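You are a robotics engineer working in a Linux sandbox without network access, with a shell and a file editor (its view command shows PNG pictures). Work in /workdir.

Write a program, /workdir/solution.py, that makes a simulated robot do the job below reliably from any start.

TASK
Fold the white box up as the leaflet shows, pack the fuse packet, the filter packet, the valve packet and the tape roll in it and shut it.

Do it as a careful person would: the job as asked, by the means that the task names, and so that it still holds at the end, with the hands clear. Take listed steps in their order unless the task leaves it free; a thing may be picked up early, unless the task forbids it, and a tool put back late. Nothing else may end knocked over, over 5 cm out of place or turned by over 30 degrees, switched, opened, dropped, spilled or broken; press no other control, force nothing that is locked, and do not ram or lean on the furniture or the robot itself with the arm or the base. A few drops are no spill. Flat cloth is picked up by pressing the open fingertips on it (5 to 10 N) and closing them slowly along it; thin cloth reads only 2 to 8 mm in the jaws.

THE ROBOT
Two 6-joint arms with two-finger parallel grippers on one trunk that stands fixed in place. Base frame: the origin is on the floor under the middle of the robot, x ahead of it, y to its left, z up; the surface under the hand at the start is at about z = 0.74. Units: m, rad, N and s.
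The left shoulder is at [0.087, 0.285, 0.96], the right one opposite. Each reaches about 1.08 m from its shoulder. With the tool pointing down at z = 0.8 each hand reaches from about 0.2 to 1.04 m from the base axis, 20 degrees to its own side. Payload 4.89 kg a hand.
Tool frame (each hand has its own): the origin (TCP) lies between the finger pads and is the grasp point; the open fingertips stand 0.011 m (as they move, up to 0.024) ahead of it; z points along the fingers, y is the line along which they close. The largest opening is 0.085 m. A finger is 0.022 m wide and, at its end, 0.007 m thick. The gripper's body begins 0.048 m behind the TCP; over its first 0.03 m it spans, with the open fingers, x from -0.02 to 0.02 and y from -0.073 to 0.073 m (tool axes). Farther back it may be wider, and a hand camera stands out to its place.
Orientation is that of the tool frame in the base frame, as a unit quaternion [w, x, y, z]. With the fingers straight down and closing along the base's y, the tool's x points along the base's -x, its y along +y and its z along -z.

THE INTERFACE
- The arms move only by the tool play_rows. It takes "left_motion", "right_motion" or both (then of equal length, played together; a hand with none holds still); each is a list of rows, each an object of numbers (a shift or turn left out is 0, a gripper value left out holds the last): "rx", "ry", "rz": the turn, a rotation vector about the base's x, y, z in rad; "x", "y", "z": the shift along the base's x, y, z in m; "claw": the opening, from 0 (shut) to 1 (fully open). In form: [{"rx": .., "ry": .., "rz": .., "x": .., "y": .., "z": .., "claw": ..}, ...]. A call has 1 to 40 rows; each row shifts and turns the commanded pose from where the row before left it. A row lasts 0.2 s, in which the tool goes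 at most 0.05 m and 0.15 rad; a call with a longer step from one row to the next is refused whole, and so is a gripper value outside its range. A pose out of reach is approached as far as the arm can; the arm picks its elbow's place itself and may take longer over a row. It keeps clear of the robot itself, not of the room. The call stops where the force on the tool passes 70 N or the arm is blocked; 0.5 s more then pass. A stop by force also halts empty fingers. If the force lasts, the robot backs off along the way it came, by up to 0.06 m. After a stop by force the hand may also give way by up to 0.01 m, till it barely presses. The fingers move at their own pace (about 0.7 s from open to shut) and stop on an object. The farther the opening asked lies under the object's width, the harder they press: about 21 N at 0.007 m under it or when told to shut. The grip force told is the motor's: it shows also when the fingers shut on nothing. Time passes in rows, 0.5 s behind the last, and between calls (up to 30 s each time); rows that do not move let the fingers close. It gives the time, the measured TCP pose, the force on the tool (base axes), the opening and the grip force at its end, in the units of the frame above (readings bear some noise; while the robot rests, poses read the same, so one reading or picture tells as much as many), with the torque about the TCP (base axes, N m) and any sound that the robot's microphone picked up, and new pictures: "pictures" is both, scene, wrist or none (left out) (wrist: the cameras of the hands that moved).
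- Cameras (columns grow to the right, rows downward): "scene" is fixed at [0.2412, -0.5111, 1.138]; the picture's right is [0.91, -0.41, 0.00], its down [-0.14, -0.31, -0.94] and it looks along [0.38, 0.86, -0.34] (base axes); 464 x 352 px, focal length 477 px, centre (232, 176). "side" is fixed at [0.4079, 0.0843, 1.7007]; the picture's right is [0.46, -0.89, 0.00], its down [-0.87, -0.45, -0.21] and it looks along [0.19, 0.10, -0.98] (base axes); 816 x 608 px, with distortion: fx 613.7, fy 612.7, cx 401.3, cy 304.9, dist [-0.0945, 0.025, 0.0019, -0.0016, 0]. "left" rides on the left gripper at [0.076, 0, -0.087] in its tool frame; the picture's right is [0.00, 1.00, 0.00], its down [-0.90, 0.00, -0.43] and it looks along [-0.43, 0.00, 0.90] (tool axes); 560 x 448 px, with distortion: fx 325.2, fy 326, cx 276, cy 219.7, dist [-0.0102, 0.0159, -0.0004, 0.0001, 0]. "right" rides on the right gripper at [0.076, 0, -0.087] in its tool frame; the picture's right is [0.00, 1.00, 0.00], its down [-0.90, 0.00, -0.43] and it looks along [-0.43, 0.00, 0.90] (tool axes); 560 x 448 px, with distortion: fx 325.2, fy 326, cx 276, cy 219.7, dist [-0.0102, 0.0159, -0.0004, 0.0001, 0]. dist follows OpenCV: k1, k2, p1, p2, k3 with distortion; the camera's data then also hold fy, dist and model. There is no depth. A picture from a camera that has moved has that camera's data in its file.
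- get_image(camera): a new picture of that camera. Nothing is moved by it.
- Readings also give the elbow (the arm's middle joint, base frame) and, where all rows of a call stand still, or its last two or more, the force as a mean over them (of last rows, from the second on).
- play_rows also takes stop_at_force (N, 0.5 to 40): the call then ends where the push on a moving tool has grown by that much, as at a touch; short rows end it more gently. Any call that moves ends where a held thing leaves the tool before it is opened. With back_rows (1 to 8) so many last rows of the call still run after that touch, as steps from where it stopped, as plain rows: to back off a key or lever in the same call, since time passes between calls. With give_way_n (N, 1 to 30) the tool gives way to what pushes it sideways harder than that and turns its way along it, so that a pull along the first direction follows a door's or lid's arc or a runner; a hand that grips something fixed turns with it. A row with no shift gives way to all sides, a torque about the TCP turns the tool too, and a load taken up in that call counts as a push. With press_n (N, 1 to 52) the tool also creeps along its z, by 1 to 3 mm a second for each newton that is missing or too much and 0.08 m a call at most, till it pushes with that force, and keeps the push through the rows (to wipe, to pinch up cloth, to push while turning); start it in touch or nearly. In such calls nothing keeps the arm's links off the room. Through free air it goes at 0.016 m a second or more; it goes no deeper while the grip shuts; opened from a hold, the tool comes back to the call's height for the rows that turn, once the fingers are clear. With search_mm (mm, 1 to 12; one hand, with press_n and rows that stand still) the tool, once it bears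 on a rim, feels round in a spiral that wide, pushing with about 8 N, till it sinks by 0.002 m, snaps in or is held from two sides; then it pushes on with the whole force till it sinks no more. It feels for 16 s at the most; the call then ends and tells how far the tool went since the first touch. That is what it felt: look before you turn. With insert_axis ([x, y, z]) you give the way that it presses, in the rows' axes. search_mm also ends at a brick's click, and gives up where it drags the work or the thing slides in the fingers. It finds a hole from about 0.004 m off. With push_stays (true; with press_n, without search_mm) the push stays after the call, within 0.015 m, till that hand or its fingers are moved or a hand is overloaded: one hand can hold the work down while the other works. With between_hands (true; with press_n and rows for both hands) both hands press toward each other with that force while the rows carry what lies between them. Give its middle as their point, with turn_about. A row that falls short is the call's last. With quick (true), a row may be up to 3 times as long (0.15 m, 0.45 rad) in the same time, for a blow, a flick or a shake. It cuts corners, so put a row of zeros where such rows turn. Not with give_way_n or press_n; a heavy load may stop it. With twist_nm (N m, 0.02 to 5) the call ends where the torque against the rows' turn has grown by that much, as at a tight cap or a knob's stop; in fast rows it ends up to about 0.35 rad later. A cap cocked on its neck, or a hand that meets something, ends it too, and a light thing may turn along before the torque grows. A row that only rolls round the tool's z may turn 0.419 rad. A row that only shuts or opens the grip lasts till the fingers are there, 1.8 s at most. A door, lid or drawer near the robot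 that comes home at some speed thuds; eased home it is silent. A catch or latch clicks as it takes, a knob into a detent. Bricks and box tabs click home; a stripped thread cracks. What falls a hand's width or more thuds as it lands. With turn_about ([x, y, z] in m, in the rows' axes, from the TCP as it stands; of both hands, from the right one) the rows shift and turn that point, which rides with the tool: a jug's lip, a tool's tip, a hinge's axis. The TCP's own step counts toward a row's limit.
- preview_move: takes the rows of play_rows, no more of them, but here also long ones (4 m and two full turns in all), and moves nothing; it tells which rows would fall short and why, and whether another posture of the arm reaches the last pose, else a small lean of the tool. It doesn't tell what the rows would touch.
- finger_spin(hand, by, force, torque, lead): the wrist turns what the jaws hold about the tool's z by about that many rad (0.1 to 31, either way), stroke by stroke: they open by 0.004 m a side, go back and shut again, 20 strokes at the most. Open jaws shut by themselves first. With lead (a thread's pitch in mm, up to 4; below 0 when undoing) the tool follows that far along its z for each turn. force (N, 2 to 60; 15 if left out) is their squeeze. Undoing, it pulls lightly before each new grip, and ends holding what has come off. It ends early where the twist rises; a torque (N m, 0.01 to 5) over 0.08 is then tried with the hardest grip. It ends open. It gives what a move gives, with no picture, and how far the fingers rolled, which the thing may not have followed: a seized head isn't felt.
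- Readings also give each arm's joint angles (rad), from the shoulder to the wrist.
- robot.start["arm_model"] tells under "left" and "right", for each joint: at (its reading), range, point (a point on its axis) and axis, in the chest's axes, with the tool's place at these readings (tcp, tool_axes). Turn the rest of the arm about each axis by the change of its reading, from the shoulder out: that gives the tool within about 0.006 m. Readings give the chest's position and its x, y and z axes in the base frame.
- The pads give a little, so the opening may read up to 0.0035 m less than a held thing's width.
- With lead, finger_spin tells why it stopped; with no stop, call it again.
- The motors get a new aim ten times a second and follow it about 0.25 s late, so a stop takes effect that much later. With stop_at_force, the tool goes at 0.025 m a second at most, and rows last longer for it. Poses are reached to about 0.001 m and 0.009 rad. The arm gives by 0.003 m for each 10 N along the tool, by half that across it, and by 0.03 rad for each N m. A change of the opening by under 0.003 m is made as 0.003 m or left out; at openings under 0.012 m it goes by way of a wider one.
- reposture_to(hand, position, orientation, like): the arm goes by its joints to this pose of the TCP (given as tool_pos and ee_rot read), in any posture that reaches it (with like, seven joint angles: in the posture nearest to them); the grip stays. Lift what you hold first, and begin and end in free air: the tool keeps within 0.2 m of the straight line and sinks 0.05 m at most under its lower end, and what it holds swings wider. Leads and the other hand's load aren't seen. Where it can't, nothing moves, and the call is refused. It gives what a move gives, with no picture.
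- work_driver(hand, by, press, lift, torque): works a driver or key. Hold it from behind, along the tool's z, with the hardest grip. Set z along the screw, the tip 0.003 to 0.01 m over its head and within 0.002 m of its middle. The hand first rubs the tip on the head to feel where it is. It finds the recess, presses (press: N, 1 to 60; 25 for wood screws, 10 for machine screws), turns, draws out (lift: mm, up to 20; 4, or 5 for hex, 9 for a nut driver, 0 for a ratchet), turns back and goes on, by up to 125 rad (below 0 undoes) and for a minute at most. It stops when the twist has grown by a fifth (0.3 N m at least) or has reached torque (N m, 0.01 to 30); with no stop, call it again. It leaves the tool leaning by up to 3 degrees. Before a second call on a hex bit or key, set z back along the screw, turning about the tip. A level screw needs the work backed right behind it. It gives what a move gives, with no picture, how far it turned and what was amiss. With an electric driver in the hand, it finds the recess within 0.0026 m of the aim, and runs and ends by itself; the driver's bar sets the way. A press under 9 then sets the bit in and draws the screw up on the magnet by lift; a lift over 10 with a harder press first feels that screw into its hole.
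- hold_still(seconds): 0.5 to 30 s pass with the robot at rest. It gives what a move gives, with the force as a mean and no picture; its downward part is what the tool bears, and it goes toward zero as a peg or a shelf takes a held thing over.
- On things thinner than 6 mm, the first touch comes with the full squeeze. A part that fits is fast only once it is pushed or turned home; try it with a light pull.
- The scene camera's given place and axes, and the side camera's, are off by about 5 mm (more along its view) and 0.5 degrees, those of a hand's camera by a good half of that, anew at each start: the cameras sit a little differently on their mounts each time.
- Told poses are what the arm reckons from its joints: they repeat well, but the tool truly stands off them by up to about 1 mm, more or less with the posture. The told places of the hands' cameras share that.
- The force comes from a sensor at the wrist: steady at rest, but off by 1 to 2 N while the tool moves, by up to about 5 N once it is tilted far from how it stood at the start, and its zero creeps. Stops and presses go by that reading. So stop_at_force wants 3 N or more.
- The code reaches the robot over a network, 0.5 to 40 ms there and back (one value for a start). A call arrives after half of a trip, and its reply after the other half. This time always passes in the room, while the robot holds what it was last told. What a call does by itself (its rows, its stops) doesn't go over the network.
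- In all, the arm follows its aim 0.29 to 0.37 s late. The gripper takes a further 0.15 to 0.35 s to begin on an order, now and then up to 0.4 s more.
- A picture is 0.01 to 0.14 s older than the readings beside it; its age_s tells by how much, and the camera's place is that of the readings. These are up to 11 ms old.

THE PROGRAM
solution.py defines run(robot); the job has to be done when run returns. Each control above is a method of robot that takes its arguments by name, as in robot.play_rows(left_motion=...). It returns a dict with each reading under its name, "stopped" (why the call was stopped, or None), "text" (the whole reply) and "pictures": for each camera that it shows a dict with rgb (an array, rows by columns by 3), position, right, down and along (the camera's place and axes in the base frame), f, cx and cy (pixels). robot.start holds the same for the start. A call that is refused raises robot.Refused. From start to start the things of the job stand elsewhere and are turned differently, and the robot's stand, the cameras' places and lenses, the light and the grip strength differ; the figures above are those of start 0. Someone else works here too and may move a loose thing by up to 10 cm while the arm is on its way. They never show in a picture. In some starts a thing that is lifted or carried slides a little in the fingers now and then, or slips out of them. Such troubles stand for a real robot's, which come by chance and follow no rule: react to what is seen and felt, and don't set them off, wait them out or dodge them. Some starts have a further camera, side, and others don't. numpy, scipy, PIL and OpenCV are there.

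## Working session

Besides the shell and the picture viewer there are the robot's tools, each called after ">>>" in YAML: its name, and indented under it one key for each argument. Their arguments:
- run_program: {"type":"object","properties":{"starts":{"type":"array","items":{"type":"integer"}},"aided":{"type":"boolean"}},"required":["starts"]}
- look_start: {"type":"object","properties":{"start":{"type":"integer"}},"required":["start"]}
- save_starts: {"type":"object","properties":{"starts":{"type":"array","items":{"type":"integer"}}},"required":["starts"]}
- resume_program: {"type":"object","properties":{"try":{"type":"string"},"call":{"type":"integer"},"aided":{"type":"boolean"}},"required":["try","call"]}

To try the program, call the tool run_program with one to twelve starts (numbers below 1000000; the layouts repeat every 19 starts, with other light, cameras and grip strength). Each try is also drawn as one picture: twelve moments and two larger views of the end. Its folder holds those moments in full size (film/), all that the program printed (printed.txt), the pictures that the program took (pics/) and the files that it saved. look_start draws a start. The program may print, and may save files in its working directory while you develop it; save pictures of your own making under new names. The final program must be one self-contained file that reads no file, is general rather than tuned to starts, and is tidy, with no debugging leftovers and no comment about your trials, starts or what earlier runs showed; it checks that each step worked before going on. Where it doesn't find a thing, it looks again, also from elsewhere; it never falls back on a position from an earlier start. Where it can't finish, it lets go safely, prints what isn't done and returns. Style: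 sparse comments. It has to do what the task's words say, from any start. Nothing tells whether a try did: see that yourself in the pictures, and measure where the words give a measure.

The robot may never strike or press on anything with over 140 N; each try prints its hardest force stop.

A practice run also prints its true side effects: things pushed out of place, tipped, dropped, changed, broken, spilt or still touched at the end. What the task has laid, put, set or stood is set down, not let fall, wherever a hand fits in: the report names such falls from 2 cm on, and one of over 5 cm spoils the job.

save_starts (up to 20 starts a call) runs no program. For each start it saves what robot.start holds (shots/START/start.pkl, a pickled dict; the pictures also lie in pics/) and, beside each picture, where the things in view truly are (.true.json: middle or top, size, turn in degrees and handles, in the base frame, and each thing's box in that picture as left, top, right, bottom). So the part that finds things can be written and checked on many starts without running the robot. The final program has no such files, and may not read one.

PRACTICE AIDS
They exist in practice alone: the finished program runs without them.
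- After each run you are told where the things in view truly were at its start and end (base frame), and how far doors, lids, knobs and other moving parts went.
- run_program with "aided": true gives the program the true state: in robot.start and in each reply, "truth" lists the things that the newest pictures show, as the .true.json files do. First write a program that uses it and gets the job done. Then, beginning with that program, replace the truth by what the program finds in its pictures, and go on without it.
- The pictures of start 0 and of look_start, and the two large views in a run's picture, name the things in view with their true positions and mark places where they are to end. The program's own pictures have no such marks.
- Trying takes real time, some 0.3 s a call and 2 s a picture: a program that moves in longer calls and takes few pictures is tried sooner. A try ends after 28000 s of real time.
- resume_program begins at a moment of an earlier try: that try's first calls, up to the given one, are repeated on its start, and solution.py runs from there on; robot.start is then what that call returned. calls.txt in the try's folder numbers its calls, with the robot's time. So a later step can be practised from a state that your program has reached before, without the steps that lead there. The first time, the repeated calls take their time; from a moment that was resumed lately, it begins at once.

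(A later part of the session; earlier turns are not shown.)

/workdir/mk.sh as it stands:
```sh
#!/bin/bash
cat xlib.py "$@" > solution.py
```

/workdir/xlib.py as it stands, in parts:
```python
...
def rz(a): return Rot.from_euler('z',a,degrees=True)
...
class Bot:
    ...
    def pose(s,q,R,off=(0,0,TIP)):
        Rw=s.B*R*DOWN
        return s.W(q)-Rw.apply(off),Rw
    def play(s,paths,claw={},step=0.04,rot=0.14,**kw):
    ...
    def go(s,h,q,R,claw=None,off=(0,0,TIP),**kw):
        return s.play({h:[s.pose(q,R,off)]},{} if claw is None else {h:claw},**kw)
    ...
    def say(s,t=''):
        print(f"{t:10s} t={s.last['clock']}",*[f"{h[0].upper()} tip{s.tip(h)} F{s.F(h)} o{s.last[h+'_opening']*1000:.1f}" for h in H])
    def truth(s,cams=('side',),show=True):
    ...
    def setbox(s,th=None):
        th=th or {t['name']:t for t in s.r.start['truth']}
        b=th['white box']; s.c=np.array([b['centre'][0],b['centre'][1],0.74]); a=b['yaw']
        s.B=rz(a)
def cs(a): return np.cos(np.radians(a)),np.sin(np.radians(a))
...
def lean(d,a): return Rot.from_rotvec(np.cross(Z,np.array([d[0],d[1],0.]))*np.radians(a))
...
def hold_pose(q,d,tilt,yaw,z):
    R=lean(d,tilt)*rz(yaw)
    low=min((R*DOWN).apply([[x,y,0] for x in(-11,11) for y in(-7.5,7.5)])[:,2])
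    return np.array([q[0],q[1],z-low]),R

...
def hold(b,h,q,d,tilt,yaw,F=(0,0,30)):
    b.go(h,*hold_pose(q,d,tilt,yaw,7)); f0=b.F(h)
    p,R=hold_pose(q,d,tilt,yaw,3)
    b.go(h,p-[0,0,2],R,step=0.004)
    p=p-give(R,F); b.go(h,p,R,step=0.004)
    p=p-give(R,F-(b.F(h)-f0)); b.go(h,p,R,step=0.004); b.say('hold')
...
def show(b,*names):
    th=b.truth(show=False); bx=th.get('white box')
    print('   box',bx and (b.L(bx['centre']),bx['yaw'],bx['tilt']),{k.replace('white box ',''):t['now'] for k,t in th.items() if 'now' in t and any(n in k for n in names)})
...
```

```bash
cd /workdir && cat xlib.py
```

```text
import numpy as np, cv2, json, time
from scipy.spatial.transform import Rotation as Rot
np.set_printoptions(precision=1,suppress=True,linewidth=200)
H=('left','right')
def qR(q): return Rot.from_quat([q[1],q[2],q[3],q[0]])
DOWN=Rot.from_matrix(np.diag([-1.,1,-1]))
def rx(a): return Rot.from_euler('x',a,degrees=True)
def ry(a): return Rot.from_euler('y',a,degrees=True)
def rz(a): return Rot.from_euler('z',a,degrees=True)
TIP=0.024
class Bot:
    def __init__(s,robot):
        s.r=robot; s.last=robot.start
        if 'left_tool_pos' not in s.last: s.last=robot.hold_still(seconds=0.5)
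        s.p={};s.R={}
        for h in H: s.sync(h)
        s.c=np.array([0,0,0.74]); s.B=rz(0)
    def sync(s,h):
        s.p[h]=np.array(s.last[h+'_tool_pos']); s.R[h]=qR(s.last[h+'_ee_rot'])
    def W(s,q): return s.c+s.B.apply(np.array(q,float)/1000)
    def L(s,p): return s.B.inv().apply(np.array(p)-s.c)*1000
    def pose(s,q,R,off=(0,0,TIP)):
        Rw=s.B*R*DOWN
        return s.W(q)-Rw.apply(off),Rw
    def play(s,paths,claw={},step=0.04,rot=0.14,**kw):
        n=max(len(v) for v in paths.values())
        rows={h:[] for h in paths}
        for i in range(n):
            seg={}
            for h,v in paths.items():
                p,R=v[min(i,len(v)-1)]
                seg[h]=(p-s.p[h],(R*s.R[h].inv()).as_rotvec()); s.p[h]=np.array(p); s.R[h]=R
            k=int(max(max(1,np.ceil(np.linalg.norm(d)/step),np.ceil(np.linalg.norm(r)/rot)) for d,r in seg.values()))
            for h,(d,r) in seg.items():
                row=dict(zip(['x','y','z','rx','ry','rz'],[float(v) for v in list(d/k)+list(r/k)]))
                if h in claw: row['claw']=claw[h]
                rows[h]+=[row]*k
        n=len(next(iter(rows.values())))
        for i in range(0,n,40):
            s.last=s.r.play_rows(**{h+'_motion':v[i:i+40] for h,v in rows.items()},**kw)
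            extra=[l for l in s.last['text'].split('\n') if not l.startswith(('left_','right_','clock','chest','left joints','right joints'))]
            if extra: print('   >>',' | '.join(extra)[:400])
            if s.last['stopped'] or 'out of reach' in s.last['text']:
                for h in paths: s.sync(h)
                break
        return s.last
    def go(s,h,q,R,claw=None,off=(0,0,TIP),**kw):
        return s.play({h:[s.pose(q,R,off)]},{} if claw is None else {h:claw},**kw)
    def tip(s,h,off=(0,0,TIP)):
        return s.L(np.array(s.last[h+'_tool_pos'])+qR(s.last[h+'_ee_rot']).apply(off))
    def F(s,h): return s.B.inv().apply(s.last[h+'_contact_force'])
    def say(s,t=''):
        print(f"{t:10s} t={s.last['clock']}",*[f"{h[0].upper()} tip{s.tip(h)} F{s.F(h)} o{s.last[h+'_opening']*1000:.1f}" for h in H])
    def truth(s,cams=('side',),show=True):
        th={}
        for c in cams:
            for t in s.r.get_image(camera=c)['truth']: th[t['name']]=t
        s.th=th
        if show:
            b=th.get('white box')
            print('   box',b and (s.L(b['centre']),b['yaw'],b['tilt']),{k.replace('white box ',''):t['now'] for k,t in th.items() if 'now' in t and abs(t['now'])>0.4})
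        return th
    def setbox(s,th=None):
        th=th or {t['name']:t for t in s.r.start['truth']}
        b=th['white box']; s.c=np.array([b['centre'][0],b['centre'][1],0.74]); a=b['yaw']
        s.B=rz(a)
def cs(a): return np.cos(np.radians(a)),np.sin(np.radians(a))
Z=np.array([0,0,1.])
class Fold:
    """hinge point h, outward direction d (flat), length L; finger side face pushes"""
    def __init__(s,h,d,L,yaw):
        s.h=np.array([h[0],h[1],1.5]); s.d=np.array([d[0],d[1],0.]); s.L=L; s.R0=rz(yaw)
    def pt(s,th,r,t=-1.5):
        c,n=cs(th); return s.h+s.d*(r*c-t*n)+Z*(r*n+t*c)
    def R(s,tilt): return Rot.from_rotvec(np.cross(Z,s.d)*np.radians(tilt))*s.R0
    def tipfrom(s,corner,tilt,w=11):
        c,n=cs(tilt); return corner+w*(s.d*c-Z*n)
    def edge(s,th,push,dz=0):
        return s.tipfrom(s.pt(th,s.L)-s.d*push+Z*dz,0),s.R(0)
    def face(s,th,r,tilt,w=11):
        c,n=cs(tilt)
        if th<90-tilt: corner=s.pt(th,s.L)-(s.L-r)*(s.d*n+Z*c)
        else: corner=s.pt(th,r,-1.5-max(0,2*w*cs(th-(180-tilt))[1]))
        return s.tipfrom(corner,tilt,w),s.R(tilt)
def both(b,folds,f,args,**kw):
    return b.play({h:[b.pose(*getattr(F,f)(*a)) for a in args] for h,F in folds.items()},**kw)
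def lean(d,a): return Rot.from_rotvec(np.cross(Z,np.array([d[0],d[1],0.]))*np.radians(a))
def clear(b,hs=H,z=130):
    b.play({h:[(b.p[h]+[0,0,max(0,0.74+z/1000+TIP-b.p[h][2])],b.R[h])] for h in hs})
def hold_pose(q,d,tilt,yaw,z):
    R=lean(d,tilt)*rz(yaw)
    low=min((R*DOWN).apply([[x,y,0] for x in(-11,11) for y in(-7.5,7.5)])[:,2])
    return np.array([q[0],q[1],z-low]),R

def give(R,F):
    z=(R*DOWN).apply(Z); F=np.array(F,float); a=z*(z@F); return 0.3*a+0.55*(F-a)
def hold(b,h,q,d,tilt,yaw,F=(0,0,30)):
    b.go(h,*hold_pose(q,d,tilt,yaw,7)); f0=b.F(h)
    p,R=hold_pose(q,d,tilt,yaw,3)
    b.go(h,p-[0,0,2],R,step=0.004)
    p=p-give(R,F); b.go(h,p,R,step=0.004)
    p=p-give(R,F-(b.F(h)-f0)); b.go(h,p,R,step=0.004); b.say('hold')
def arc(F,th,N,c):
    # N: radial force wanted, c: mm per N sideways
    co,si=cs(th)
    return F.tipfrom(F.pt(th,F.L)-F.d*N*co*c-Z*N*si*0.3,0),F.R(0)
def lift(b,fs,N=28,top=65,c=0.5):
    def mv(f,args,**kw): b.play({h:[b.pose(*f(F,*a)) for a in args] for h,F in fs.items()},**kw)
    mv(Fold.edge,[(0,-8,8)]); mv(Fold.edge,[(0,-8,-0.7)],step=0.003)
    mv(Fold.edge,[(0,N*c,-0.7)],step=0.004); b.say('in')
    mv(arc,[(t,N*k,c) for t,k in [(6,1),(12,1),(20,1),(30,.9),(40,.8),(50,.7),(top,.6)]],step=0.004); b.say('top'); b.truth()
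    mv(arc,[(t,N*k,c) for t,k in [(50,.5),(35,.4),(24,.3)]],step=0.006); mv(Fold.edge,[(24,-10)]); b.truth()
def over(b,h,F,top,tilt=25,r=35,th0=24,back=55):
    b.play({h:[b.pose(F.face(th0,r,tilt)[0]+F.d*10,F.R(tilt))]})
    b.play({h:[b.pose(*F.face(t,r+max(0,t-125)*.3,tilt)) for t in np.linspace(th0,top,10)]},step=0.006); b.say('over'); b.truth()
    b.play({h:[b.pose(*F.face(t,r+max(0,t-125)*.3,tilt)) for t in np.linspace(top,back,5)]},step=0.012); b.truth()
SEC=np.array([[x,y,0] for x in(-11,11) for y in(-7.5,7.5)]+[[x,y,0] for x in(-8,8) for y in(-12.5,12.5)])
def earpose(su,sv,side,phi,r=36,s=20,up=0):
    c,n=cs(side); a=np.array([su*c,0,n]); ns=np.array([-su*n,0,c]); e=np.array([0,sv,0.])
    c,n=cs(phi); d=c*e+n*ns; out=n*e-c*ns
    R=lean((su,0),90-side)
    sup=max((R*DOWN).apply(SEC)@-out)
    return np.array([su*91.5,sv*78.3,1.5])+a*(s+up)+d*r+out*(1.5+sup),R
def ear(b,h,su,sv,side,top=172):
    b.go(h,*earpose(su,sv,side,-20,up=55))
    b.go(h,*earpose(su,sv,side,-20))
    b.play({h:[b.pose(*earpose(su,sv,side,p)) for p in np.linspace(-10,top,14)]},step=0.012); b.say('ear'); b.truth()
    b.play({h:[b.pose(*earpose(su,sv,side,p)) for p in np.linspace(top,60,6)]+[b.pose(*earpose(su,sv,side,60,up=55))]},step=0.02); b.truth()
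def rehold(b,h,dz=0):
    pass
def show(b,*names):
    th=b.truth(show=False); bx=th.get('white box')
    print('   box',bx and (b.L(bx['centre']),bx['yaw'],bx['tilt']),{k.replace('white box ',''):t['now'] for k,t in th.items() if 'now' in t and any(n in k for n in names)})
def resync(b,hs,dz=30):
    b.play({h:[(b.p[h]+[0,0,dz/1000],b.R[h])] for h in hs}); b.last=b.r.hold_still(seconds=0.5)
    for h in hs: b.sync(h)
def tipz(w): return (24-(57-np.sqrt(57**2-(w/2-5)**2))*0.93)/1000
def jaw(b,v,z,al,w,u=0):
    # pose with the outer (-v) finger's inner tip edge at (v,z), tool leaning out by al
    return b.pose((u,v,z),lean((0,-1),al),off=(0,-w/2000,tipz(w)))
def jawpath(b,h,pts,**kw):
    rows=[]
    for v,z,al,w,n in pts:
        p,R=jaw(b,v,z,al,w); d=(p-b.p[h])/n; r=(R*b.R[h].inv()).as_rotvec()/n
        w0=getattr(b,'w',w)
        for i in range(n): rows.append(dict(zip(['x','y','z','rx','ry','rz','claw'],[float(x) for x in [*d,*r,(w0+(w-w0)*(i+1)/n)/85]])))
        b.p[h]=p;b.R[h]=R;b.w=w
    b.last=b.r.play_rows(**{h+'_motion':rows},**kw)
    extra=[l for l in b.last['text'].split('\n') if not l.startswith(('left_','right_','clock','chest','left joints','right joints'))]
    if extra: print('   >>',' | '.join(extra)[:400])
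def jawpath(b,h,pts,**kw):
    for v,z,al,w,n in pts:
        for k in range(3):
            p,R=jaw(b,v,z,al,w); d=(p-b.p[h])/n; r=(R*b.R[h].inv()).as_rotvec()/n
            w0=b.w; rows=[]
            for i in range(n): rows.append(dict(zip(['x','y','z','rx','ry','rz','claw'],[float(x) for x in [*d,*r,(w0+(w-w0)*(i+1)/n)/85]])))
            b.p[h]=p;b.R[h]=R;b.w=w
            b.last=b.r.play_rows(**{h+'_motion':rows},**kw)
            if not b.last['stopped']: break
            print('   >>',b.last['stopped']); b.sync(h); b.w=b.last[h+'_opening']*1000
def onwall(th,r=34):
    c,n=cs(th); return -81.5-r*c-1.5*n,1.5+r*n-1.5*c
def wrap(t0,t2,ra,rb=35):
    A=np.array(onwall(t0,ra)); c,n=cs(t0); h2=np.array([-81.5-55*c,1.5+55*n]); c,n=cs(180-t0-t2)
    B=h2+rb*np.array([c,n])+1.5*np.array([-n,c]); d=B-A
    return A[0],A[1],np.degrees(np.arctan2(d[1],d[0])),np.hypot(*d)
def over2(b,h,F,top,tilt=25,r=35,th0=24,back=70,names=(),dwell=0):
    rr=lambda t:r+np.clip(t-125,0,25)*.25
    b.play({h:[b.pose(F.face(th0,r,tilt)[0]+F.d*10,F.R(tilt))]})
    b.play({h:[b.pose(*F.face(t,rr(t),tilt)) for t in np.linspace(th0,top,12)]},step=0.006)
    if dwell: b.last=b.r.hold_still(seconds=dwell)
    b.say('over'); show(b,*names)
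    b.play({h:[b.pose(*F.face(t,rr(t),tilt)) for t in np.linspace(top,back,5)]},step=0.012); show(b,*names)
def ear2(b,h,su,sv,side,top=172,s=20,start=-35,dwell=0,names=('side','ear')):
    b.go(h,*earpose(su,sv,side,start,s=s,up=55))
    b.go(h,*earpose(su,sv,side,start,s=s))
    b.play({h:[b.pose(*earpose(su,sv,side,p,s=s)) for p in np.linspace(start+10,top,14)]},step=0.012)
    if dwell: b.last=b.r.hold_still(seconds=dwell)
    b.say('ear'); show(b,*names)
    b.play({h:[b.pose(*earpose(su,sv,side,p,s=s)) for p in np.linspace(top,50,6)]+[b.pose(*earpose(su,sv,side,50,s=s,up=55))]},step=0.02); show(b,*names)
def pin(th,al,g=14):
    c,n=cs(th); h2=np.array([0,-81.5-55*c,1.5+55*n]); c,n=cs(al)
    return h2+g*np.array([0,-n,c]),lean((0,-1),al)

def symfold(b,fs,top,dwell=6,names=(),N=28,c=0.5):
    def mv(f,args,**kw): b.play({h:[b.pose(*f(F,*a)) for a in args] for h,F in fs.items()},**kw)
    mv(Fold.edge,[(0,-8,8)]); mv(Fold.edge,[(0,-8,-0.7)],step=0.003)
    mv(Fold.edge,[(0,N*c,-0.7)],step=0.004); b.say('in')
    mv(arc,[(t,N*k,c) for t,k in [(6,1),(12,1),(20,1),(30,.9),(40,.8),(50,.7),(60,.6)]],step=0.004); b.say('60'); show(b,*names)
    mv(Fold.edge,[(70,3,-7),(80,2.5,-10),(90,2.5,-13)],step=0.004); b.say('90'); show(b,*names)
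    L=next(iter(fs.values())).L
    def pz(t): return (t,L-13+np.clip(t-120,0,30)*.1,np.clip((t-90)/3,0,20))
    mv(Fold.face,[pz(t) for t in np.linspace(100,top,10)],step=0.003); b.say('top'); show(b,*names)
    b.last=b.r.hold_still(seconds=dwell); b.say('dwell'); show(b,*names)
    mv(Fold.face,[pz(t) for t in np.linspace(top,90,5)],step=0.01)
    mv(Fold.edge,[(90,-12,-10)]); show(b,*names)
```

```bash
cd /workdir && cat e3.py e4.py e5.py && ls runs && ls runs/027_start0 && cat dev.py top.py mont.py
```

```text
def run(robot):
    b=Bot(robot); b.setbox(b.truth(show=False)); b.B=rz(5.4)
    resync(b,['left'],40); clear(b,z=90)
    b.play({'right':[b.pose(*hold_pose((0,-45),(0,-1),30,0,90))],'left':[b.pose(*earpose(1,1,85,-50,up=70))]})
    hold(b,'right',(0,-45),(0,-1),30,0,F=(0,0,20))
    ear2(b,'left',1,1,85,top=150,s=8,start=-50,names=('side','back ear'))
    clear(b,['left'],z=90)
    ear2(b,'left',-1,1,85,top=150,s=8,start=-50,names=('side','back ear'))
    clear(b,z=90)
    I=Fold((0,-133),(0,-1),48.5,90)
    b.play({'left':[b.pose(*hold_pose((0,-10),(0,1),25,0,90))],'right':[b.pose(*I.edge(0,-8,90))]})
    hold(b,'left',(0,-10),(0,1),25,0,F=(0,5,48))
    lift(b,{'right':I},N=20,top=70,c=0.6)
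    clear(b,['left'],z=20)
    hold(b,'left',(0,25),(0,1),35,0,F=(0,0,30))
    I=Fold((0,-136.4),(0,-1),45,90); h='right'
    over2(b,h,I,165,r=33,back=55,names=('wall',))
    clear(b,[h],z=80)
    p,R=pin(0,8,70); b.go(h,p,R,claw=0.45)
    b.go(h,*pin(0,8),step=0.02); b.go(h,*pin(0,8),claw=0); b.say('pinch')
    b.play({h:[b.pose(*pin(*x)) for x in [(10,2),(20,-3),(30,-8),(40,-12),(50,-16),(60,-20)]]},step=0.004); b.say(); show(b,'wall')
    b.play({h:[b.pose(*pin(*x)) for x in [(45,-17),(25,-12)]]},step=0.006); b.go(h,*pin(25,-12),claw=1); b.say(); show(b,'wall')
    b.go(h,*pin(25,-12,40))
    b.play({h:[jaw(b,-150,40,20,85),jaw(b,-135,20,45,85),jaw(b,-122,8,45,85)]},step=0.02)
    b.play({h:[jaw(b,*x,55,85) for x in [(-115,10),(-111,17),onwall(45,36),onwall(66,36),onwall(82,36)]]},step=0.004); b.say(); show(b,'wall','front ear','side')
    b.w=85
    for pt in [(*onwall(82,36),55,48,8),(*wrap(82,85,35,31),5),(*wrap(82,105,34,31),6),(*wrap(82,130,32,31),6),(*wrap(85,150,28,31),6),(-84,24,0,14,5),(-82.5,20,0,0,5)]:
        print(np.array(pt)); jawpath(b,h,[pt]); b.say(); show(b,'wall','front ear','side')
        if b.F(h)[2]>45: break
    robot.get_image(camera='right')
def run(robot):
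    b=Bot(robot); h='right'
    b.c=np.array([0.520,0.153,0.74]); b.B=rz(5.4); b.p[h],b.R[h]=b.pose((0,-78,4),rz(0))
    b.go(h,(0,-78,12),rz(0),step=0.004)
    R=lean((1,0),40)
    b.go('left',(60,-77,75),R); b.say()
    for z in (58,55,52,49,46,42):
        r=b.go('left',(60,-77,z),R,step=0.002); b.say(z and str(z)); show(b,'wall')
        if b.F('left')[2]>45: break
    b.go('left',(60,-77,90),R); show(b,'wall')
    b.go(h,(0,-77.7,14),rz(0),claw=40/85); show(b,'wall'); b.go('left',(60,50,120),R)
    robot.get_image(camera='right')
def run(robot):
    b=Bot(robot); b.setbox(b.truth(show=False)); b.B=rz(5.3)
    b.go('left',(60,200,200),rz(0))
    b.go('right',(0,-78,14),rz(0),claw=0); b.say()
    b.c=np.array([0.47,-0.08,0.74]); b.B=rz(0)
    b.go('right',(0,-78,14),rz(0),step=0.015); b.go('right',(0,-78,14),rz(0),claw=0.4); b.truth()
    b.go('right',(0,-77.7,90),rz(0)); b.go('right',(0,-77.7,90),rz(0),claw=0)
    b.setbox(b.truth(show=False))
    b.play({'right':[b.pose(*hold_pose((0,-20),(0,-1),25,0,90))],'left':[b.pose(*earpose(1,1,90,45,up=70))]})
    hold(b,'right',(0,-20),(0,-1),25,0,F=(0,0,15))
    ear2(b,'left',1,1,90,top=160,s=12,start=45,dwell=5,names=('back ear',))
    clear(b,['left'],z=90)
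    ear2(b,'left',-1,1,90,top=160,s=12,start=45,dwell=5,names=('back ear',))
    clear(b,z=110)
    S={'left':Fold((87,217),(1,0),40,0),'right':Fold((-87,217),(-1,0),40,0)}
    b.play({h:[b.pose(*F.edge(0,-8,110))] for h,F in S.items()})
    symfold(b,S,178,names=('wing',))
    clear(b,z=90)
    I=Fold((0,282.6),(0,1),39.4,-90)
    b.play({'right':[b.pose(*hold_pose((0,175),(0,-1),25,0,90))],'left':[b.pose(*I.edge(0,-8,90))]})
    hold(b,'right',(0,175),(0,-1),25,0,F=(0,-5,48))
    lift(b,{'left':I},N=20,top=70,c=0.6)
    over2(b,'left',I,178,r=26,names=('flap','lid'),dwell=5)
    clear(b,z=90); b.truth(); robot.get_image(camera='left')
002_start0
003_start0
004_start0
005_start0
006_start0
007_start0
008_start0
009_start0
010_start0
011_start0
012_start0
013_start0
014_start0
015_start0
016_start0
017_start0
018_start0
019_start0
020_start0
021_start0
022_start0
023_start0
024_start0
025_start0
026_start0
027_start0
calls.txt
film
film.png
pics
printed.txt
solution.py
import numpy as np, cv2, json
def load(path):
    c=json.load(open(path.replace('.png','.json'))); c['rgb']=cv2.imread(path)[:,:,::-1].copy(); return c
def project(c,P):
    P=np.asarray(P,float); d=P-np.array(c['position'])
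    z=d@np.array(c['along']); x=d@np.array(c['right'])/z; y=d@np.array(c['down'])/z
    k1,k2,p1,p2,k3=c.get('dist',[0]*5); r2=x*x+y*y; g=1+r2*(k1+r2*(k2+r2*k3))
    xd=x*g+2*p1*x*y+p2*(r2+2*x*x); yd=y*g+p1*(r2+2*y*y)+2*p2*x*y
    return np.stack([c['cx']+c['f']*xd,c['cy']+c.get('fy',c['f'])*yd],-1)
def ortho(c,ctr,yaw,u=(-160,160),v=(-210,350),s=3,z=0.743):
    U,V=np.meshgrid(np.arange(u[0],u[1],1/s),np.arange(v[0],v[1],1/s),indexing='ij')
    P=np.stack([ctr[0]+(U*np.cos(yaw)-V*np.sin(yaw))/1000,ctr[1]+(U*np.sin(yaw)+V*np.cos(yaw))/1000,U*0+z],-1)
    m=project(c,P).astype(np.float32)
    return cv2.remap(c['rgb'],m[...,0],m[...,1],cv2.INTER_CUBIC)
import pickle,numpy as np,cv2,json,sys
from dev import *
ims=[]
for s in eval(sys.argv[1]):
    st=pickle.load(open(f'shots/{s}/start.pkl','rb'))
    X,Y=np.meshgrid(np.arange(1.0,0.1,-0.0028),np.arange(0.8,-0.7,-0.0028),indexing='ij')
    P=np.stack([X,Y,X*0+0.74],-1); out=np.zeros(X.shape+(3,),np.uint8)
    for n in ('scene','left','right','side'):
        if n not in st['pictures']: continue
        c=st['pictures'][n]; m=project(c,P).astype(np.float32); d=P-np.array(c['position']); z=d@np.array(c['along'])
        h,w=c['rgb'].shape[:2]; r=np.hypot(d@np.array(c['right']),d@np.array(c['down']))/z
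        ok=(m[...,0]>0)&(m[...,0]<w-1)&(m[...,1]>0)&(m[...,1]<h-1)&(z>0)&(r<1.2)
        out[ok]=cv2.remap(c['rgb'],m[...,0],m[...,1],cv2.INTER_LINEAR)[ok]
    out=(255*(out/255.)**0.7).astype(np.uint8)[:,:,::-1].copy()
    for x in (0.2,0.4,0.6,0.8): cv2.line(out,(0,int((1-x)/.0028)),(600,int((1-x)/.0028)),(0,255,255),1) if 0 else [cv2.circle(out,(int((0.8-y)/.0028),int((1-x)/.0028)),2,(0,255,255) if y else (0,0,255),-1) for y in (-.6,-.4,-.2,0,.2,.4,.6)]
    cv2.putText(out,str(s),(5,20),0,0.7,(0,255,255),2); ims.append(out)
while len(ims)%3: ims.append(ims[0]*0)
cv2.imwrite('v/m.jpg',np.vstack([np.hstack(ims[i:i+3]) for i in range(0,len(ims),3)]),[1,88])
import cv2,glob,sys,numpy as np
# mont.py rundir pattern cols scale [start end]
d,pat,cols,sc=sys.argv[1],sys.argv[2],int(sys.argv[3]),float(sys.argv[4])
d=glob.glob(f'runs/{int(d):03d}_*')[0]
f=sorted([x for x in glob.glob(d+'/pics/*.png') if any(p in x.split('/')[-1] for p in pat.split(',')) and '/000_' not in x],key=lambda x:int(x.split('/')[-1].split('_')[0]))
if len(sys.argv)>5: f=eval('f['+sys.argv[5]+']')
ims=[]
for x in f:
    im=cv2.imread(x); im=cv2.resize(im,(int(560*sc),int(448*sc)),interpolation=cv2.INTER_AREA if sc<1 else cv2.INTER_CUBIC)
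    im=(255*(im/255.)**0.7).astype(np.uint8)
    cv2.putText(im,x.split('/')[-1][:-4],(5,20),0,0.6,(0,255,255),2); ims.append(im)
while len(ims)%cols: ims.append(ims[0]*0)
cv2.imwrite('v/m.jpg',np.vstack([np.hstack(ims[i:i+cols]) for i in range(0,len(ims),cols)]),[1,90])
print(len(f))
```

View /workdir/runs/027_start0/film.png

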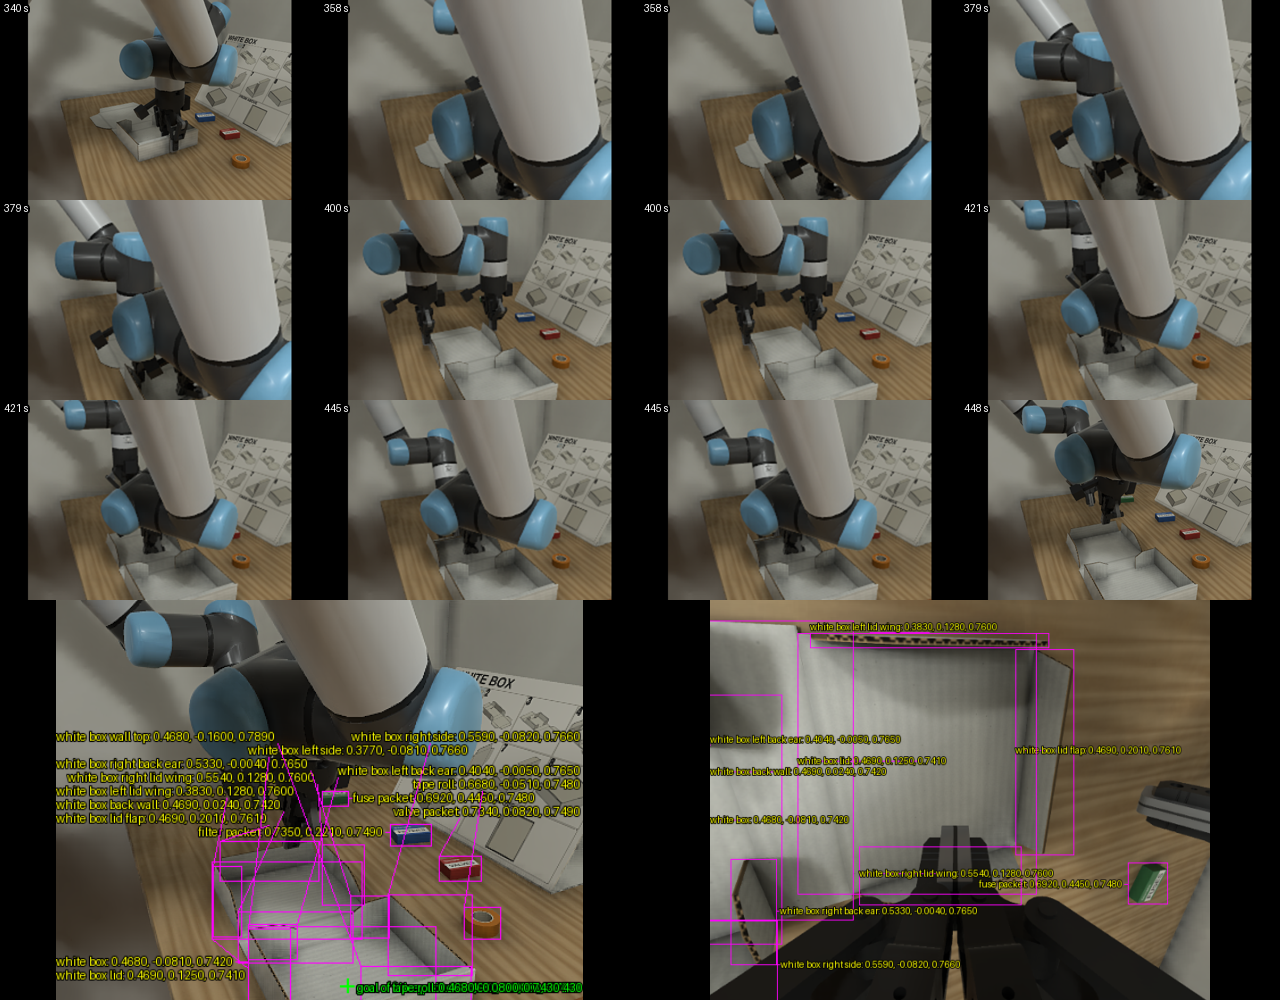

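```bash
cd /workdir && cat runs/027_start0/printed.txt | tail -50; ls runs/027_start0/pics | tail; cat shots/0/pics/000_side.true.json | head -c 5000; ls v
```

```text
           t=343.3 L tip[ 59.5 200.6 199.7] F[ 0.4 -0.3  0.2] o0.0 R tip[  0.1 -78.1  14.6] F[-0.3 -0.1  0.4] o9.2
   box (array([0., 1., 2.]), 0.0, 0) {'inner wall': 102.9, 'wall top': 76.0, 'front wall': 89.6, 'right front ear': 89.6, 'right side': 91.2, 'left side': 91.2, 'left back ear': 76.9, 'right back ear': 76.4}
hold       t=358.3 L tip[ 77.1 116.8  91.2] F[0.4 0.  0.1] o0.0 R tip[  1.  -20.   13.2] F[ 1.4 -0.2 33.2] o0.0
ear        t=369.9 L tip[65.  50.2 13. ] F[-0.2  0.7  0.1] o0.0 R tip[  0.8 -19.8  13.1] F[ 1.1  0.9 32.7] o0.0
   box (array([ 0., -1.,  2.]), 0.0, 0) {'right back ear': 157.8, 'left back ear': 76.9}
   box (array([ 0., -1.,  2.]), 0.0, 0) {'right back ear': 92.7, 'left back ear': 76.9}
ear        t=384.7 L tip[-65.2  50.6  13.1] F[ 0.5  0.5 -0.5] o0.0 R tip[  0.7 -19.7  13. ] F[ 0.9  1.4 32.7] o0.0
   box (array([ 0., -1.,  2.]), 0.0, 0) {'left back ear': 160.4, 'right back ear': 92.7}
   box (array([ 0., -1.,  2.]), 0.0, 0) {'left back ear': 94.2, 'right back ear': 92.7}
in         t=395.1 L tip[137.5 218.6   3. ] F[37.  -0.5  1.7] o0.0 R tip[-138.3  217.6    0.2] F[-35.6  -0.4   9.4] o0.0
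60         t=398.3 L tip[119.5 218.6  34.8] F[10.7  3.   8.9] o0.0 R tip[-118.9  217.4   34.6] F[-11.4  -2.6   9.2] o0.0
   box (array([ 0., -1.,  2.]), 0.0, 0) {'left lid wing': 59.3, 'right lid wing': 59.3}
90         t=400.1 L tip[ 99.7 218.1  28.2] F[4.1 0.8 0.6] o0.0 R tip[-99.1 217.7  29.1] F[-5.  -0.1  2.2] o0.0
   box (array([ 0., -1.,  1.]), 0.0, 0) {'right lid wing': 89.9, 'left lid wing': 90.4}
top        t=404.2 L tip[ 71.  218.2   8.7] F[4.3 0.4 4.9] o0.0 R tip[-69.2 218.    9.6] F[-5.  -0.6  3.6] o0.0
   box (array([-1., -1.,  1.]), 0.0, 0) {'left lid wing': 160.0, 'right lid wing': 160.2}
dwell      t=410.8 L tip[ 70.9 218.2   8.7] F[4.1 0.1 5. ] o0.0 R tip[-69.2 218.    9.6] F[-5.4 -0.6  3.8] o0.0
   box (array([-1., -1.,  1.]), 0.0, 0) {'right lid wing': 160.2, 'left lid wing': 160.1}
   box (array([-1., -1.,  1.]), 0.0, 0) {'left lid wing': 94.7, 'right lid wing': 94.7}
hold       t=422.2 L tip[  1.1 341.7  89.8] F[ 0.6 -0.1 -0.3] o0.0 R tip[ -0.6 175.9   2.8] F[-0.6 -6.4 41.7] o0.0
in         t=426.5 L tip[  1.3 331.7  -0.1] F[ 0.  29.5  3.1] o0.0 R tip[ -0.6 174.3   2.6] F[  0.  -11.1  42.5] o0.0
top        t=429.9 L tip[  1.2 307.6  35.5] F[0.4 5.3 2.2] o0.0 R tip[ -0.6 174.    2.6] F[ -0.2 -10.6  42.1] o0.0
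   box (array([-1., -3.,  2.]), 0.0, 0) {'lid flap': 68.4, 'left lid wing': 94.6, 'right lid wing': 94.7, 'right back ear': 92.6, 'left back ear': 94.1, 'left side': 91.2, 'right side': 91.2, 'inner wall': 86.0}
   box (array([-1., -3.,  2.]), 0.0, 0) {'lid flap': 28.2, 'left lid wing': 94.6, 'right lid wing': 94.7, 'right back ear': 92.6, 'left back ear': 94.1, 'left side': 91.2, 'right side': 91.2, 'inner wall': 86.0}
over       t=444.6 L tip[  1.6 263.4  10.3] F[-0.4  7.5  4.9] o0.0 R tip[ -0.6 174.4   2.7] F[  0.1 -10.1  42. ] o0.0
   box (array([-1., -2.,  2.]), 0.0, 0) {'lid flap': 156.2, 'lid': 0.2, 'left lid wing': 94.6, 'right lid wing': 94.7}
   box (array([-1., -2.,  2.]), 0.0, 0) {'lid flap': 91.6, 'lid': 0.2, 'left lid wing': 94.6, 'right lid wing': 94.7}
   box (array([-2., -2.,  2.]), 0.0, 0) {'lid flap': 91.6, 'left lid wing': 94.6, 'right lid wing': 94.7, 'left back ear': 94.1, 'right back ear': 92.6, 'left side': 91.2, 'right side': 91.2, 'wall top': 93.1}
319_side.json
319_side.png
324_side.json
324_side.png
326_side.json
326_side.png
328_side.json
328_side.png
329_left.json
329_left.png
{"time_s": 0.0, "things": [{"name": "white box", "centre": [0.522, 0.152, 0.741], "size": [0.183, 0.163, 0.003], "yaw": 6.0, "tilt": 0, "foot_top_z": [0.74, 0.743], "box": [324, 278, 463, 423]}, {"name": "fuse packet", "centre": [0.692, 0.445, 0.748], "size": [0.055, 0.035, 0.017], "yaw": 167.0, "tilt": 0, "foot_top_z": [0.74, 0.757], "box": [268, 159, 306, 199]}, {"name": "white box inside", "top": [0.522, 0.154, 0.743], "size": [0.156, 0.126], "yaw": 6.0}, {"name": "filter packet", "centre": [0.735, 0.221, 0.749], "size": [0.06, 0.04, 0.018], "yaw": -12.0, "tilt": 0, "foot_top_z": [0.74, 0.758], "box": [397, 193, 439, 237]}, {"name": "valve packet", "centre": [0.734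, 0.082, 0.749], "size": [0.05, 0.036, 0.018], "yaw": -7.0, "tilt": 0, "foot_top_z": [0.74, 0.758], "box": [475, 234, 512, 273]}, {"name": "tape roll", "centre": [0.668, -0.051, 0.748], "size": [0.044, 0.044, 0.017], "yaw": -104.0, "tilt": 0, "foot_top_z": [0.74, 0.757], "box": [535, 312, 565, 340]}, {"name": "white box inner wall", "centre": [0.538, -0.007, 0.741], "handles": [[0.539, -0.023, 0.741]], "moves": "turns", "axis": [-1.0, -0.1, 0.0], "pivot": [0.535, 0.016, 0.741], "now": 0.0, "shut_open": [90.0, 0.0], "box": [453, 329, 521, 445]}, {"name": "white box wall top", "centre": [0.535, 0.02, 0.741], "moves": "turns", "axis": [-1.0, -0.1, 0.0], "pivot": [0.535, 0.023, 0.741], "now": -0.0, "shut_open": [90.0, 0.0], "box": [451, 328, 494, 434]}, {"name": "white box lid", "centre": [0.502, 0.357, 0.741], "moves": "turns", "axis": [1.0, 0.1, 0.0], "pivot": [0.509, 0.281, 0.741], "now": 0.0, "shut_open": [90.0, 0.0], "box": [210, 239, 340, 369]}, {"name": "white box front wall", "centre": [0.532, 0.047, 0.741], "moves": "turns", "axis": [-1.0, -0.1, 0.0], "pivot": [0.53, 0.071, 0.741], "now": -0.0, "shut_open": [90.0, 0.0], "box": [420, 315, 492, 436]}, {"name": "white box lid flap", "centre": [0.493, 0.453, 0.741], "handles": [[0.491, 0.465, 0.741]], "moves": "turns", "axis": [1.0, 0.1, 0.0], "pivot": [0.495, 0.433, 0.741], "now": 0.0, "shut_open": [90.0, 0.0], "box": [193, 239, 249, 329]}, {"name": "white box right lid wing", "centre": [0.607, 0.371, 0.741], "handles": [[0.619, 0.383, 0.741]], "moves": "turns", "axis": [0.1, -1.0, 0.0], "pivot": [0.589, 0.366, 0.741], "now": 0.0, "shut_open": [90.0, 0.0], "box": [262, 220, 338, 268]}, {"name": "white box back wall", "centre": [0.512, 0.257, 0.741], "moves": "turns", "axis": [1.0, 0.1, 0.0], "pivot": [0.514, 0.233, 0.741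], "now": -0.0, "shut_open": [90.0, 0.0], "box": [295, 267, 369, 383]}, {"name": "white box left lid wing", "centre": [0.397, 0.35, 0.741], "handles": [[0.382, 0.36, 0.741]], "moves": "turns", "axis": [-0.1, 1.0, 0.0], "pivot": [0.415, 0.349, 0.741], "now": 0.0, "shut_open": [90.0, 0.0], "box": [212, 334, 293, 381]}, {"name": "white box right front ear", "centre": [0.647, 0.056, 0.741], "handles": [[0.645, 0.033, 0.741]], "moves": "turns", "axis": [-1.0, -0.1, 0.0], "pivot": [0.645, 0.086, 0.741], "now": -0.0, "shut_open": [90.0, 0.0], "box": [462, 288, 504, 327]}, {"name": "white box left front ear", "centre": [0.417, 0.034, 0.741], "handles": [[0.429, 0.012, 0.741]], "moves": "turns", "axis": [-1.0, -0.1, 0.0], "pivot": [0.414, 0.063, 0.741], "now": -0.0, "shut_open": [90.0, 0.0], "box": [407, 424, 454, 460]}]}a.png
b.png
m.jpg
side0.jpg
side1.jpg
side2.jpg
```

```bash
cd /workdir && cat > e6.py <<'EOF'
def flappin(th,al,z=12):
    c,n=cs(th); return np.array([0,81.5+201.1*c-z*n,1.5+201.1*n+z*c]),lean((0,-1),al)
def run(robot):
    b=Bot(robot); b.setbox(b.truth(show=False)); b.B=rz(0)
    N=('back wall','lid','back ear')
    b.play({'right':[b.pose(*hold_pose((0,15),(0,-1),20,90,100))],'left':[b.pose((0,282.6,90),rz(0))]},claw={'left':0.4})
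    hold(b,'right',(0,15),(0,-1),20,90,F=(0,0,20))
    h='left'
    b.go(h,*flappin(0,0),step=0.02); b.go(h,*flappin(0,0),claw=0); b.say('pinch'); show(b,*N)
    for x in [(10,8),(20,15),(30,22),(45,32),(60,42)]:
        b.go(h,*flappin(*x),step=0.01); b.say(str(x)); show(b,*N)
    b.play({h:[b.pose(*flappin(*x)) for x in [(45,32),(30,22)]]},step=0.015)
    b.go(h,*flappin(30,22),claw=0.6); b.go(h,*flappin(30,22,z=70)); b.say('let'); show(b,*N)
    robot.get_image(camera='scene')
EOF
./mk.sh e6.py
```

```text
(no output)
```

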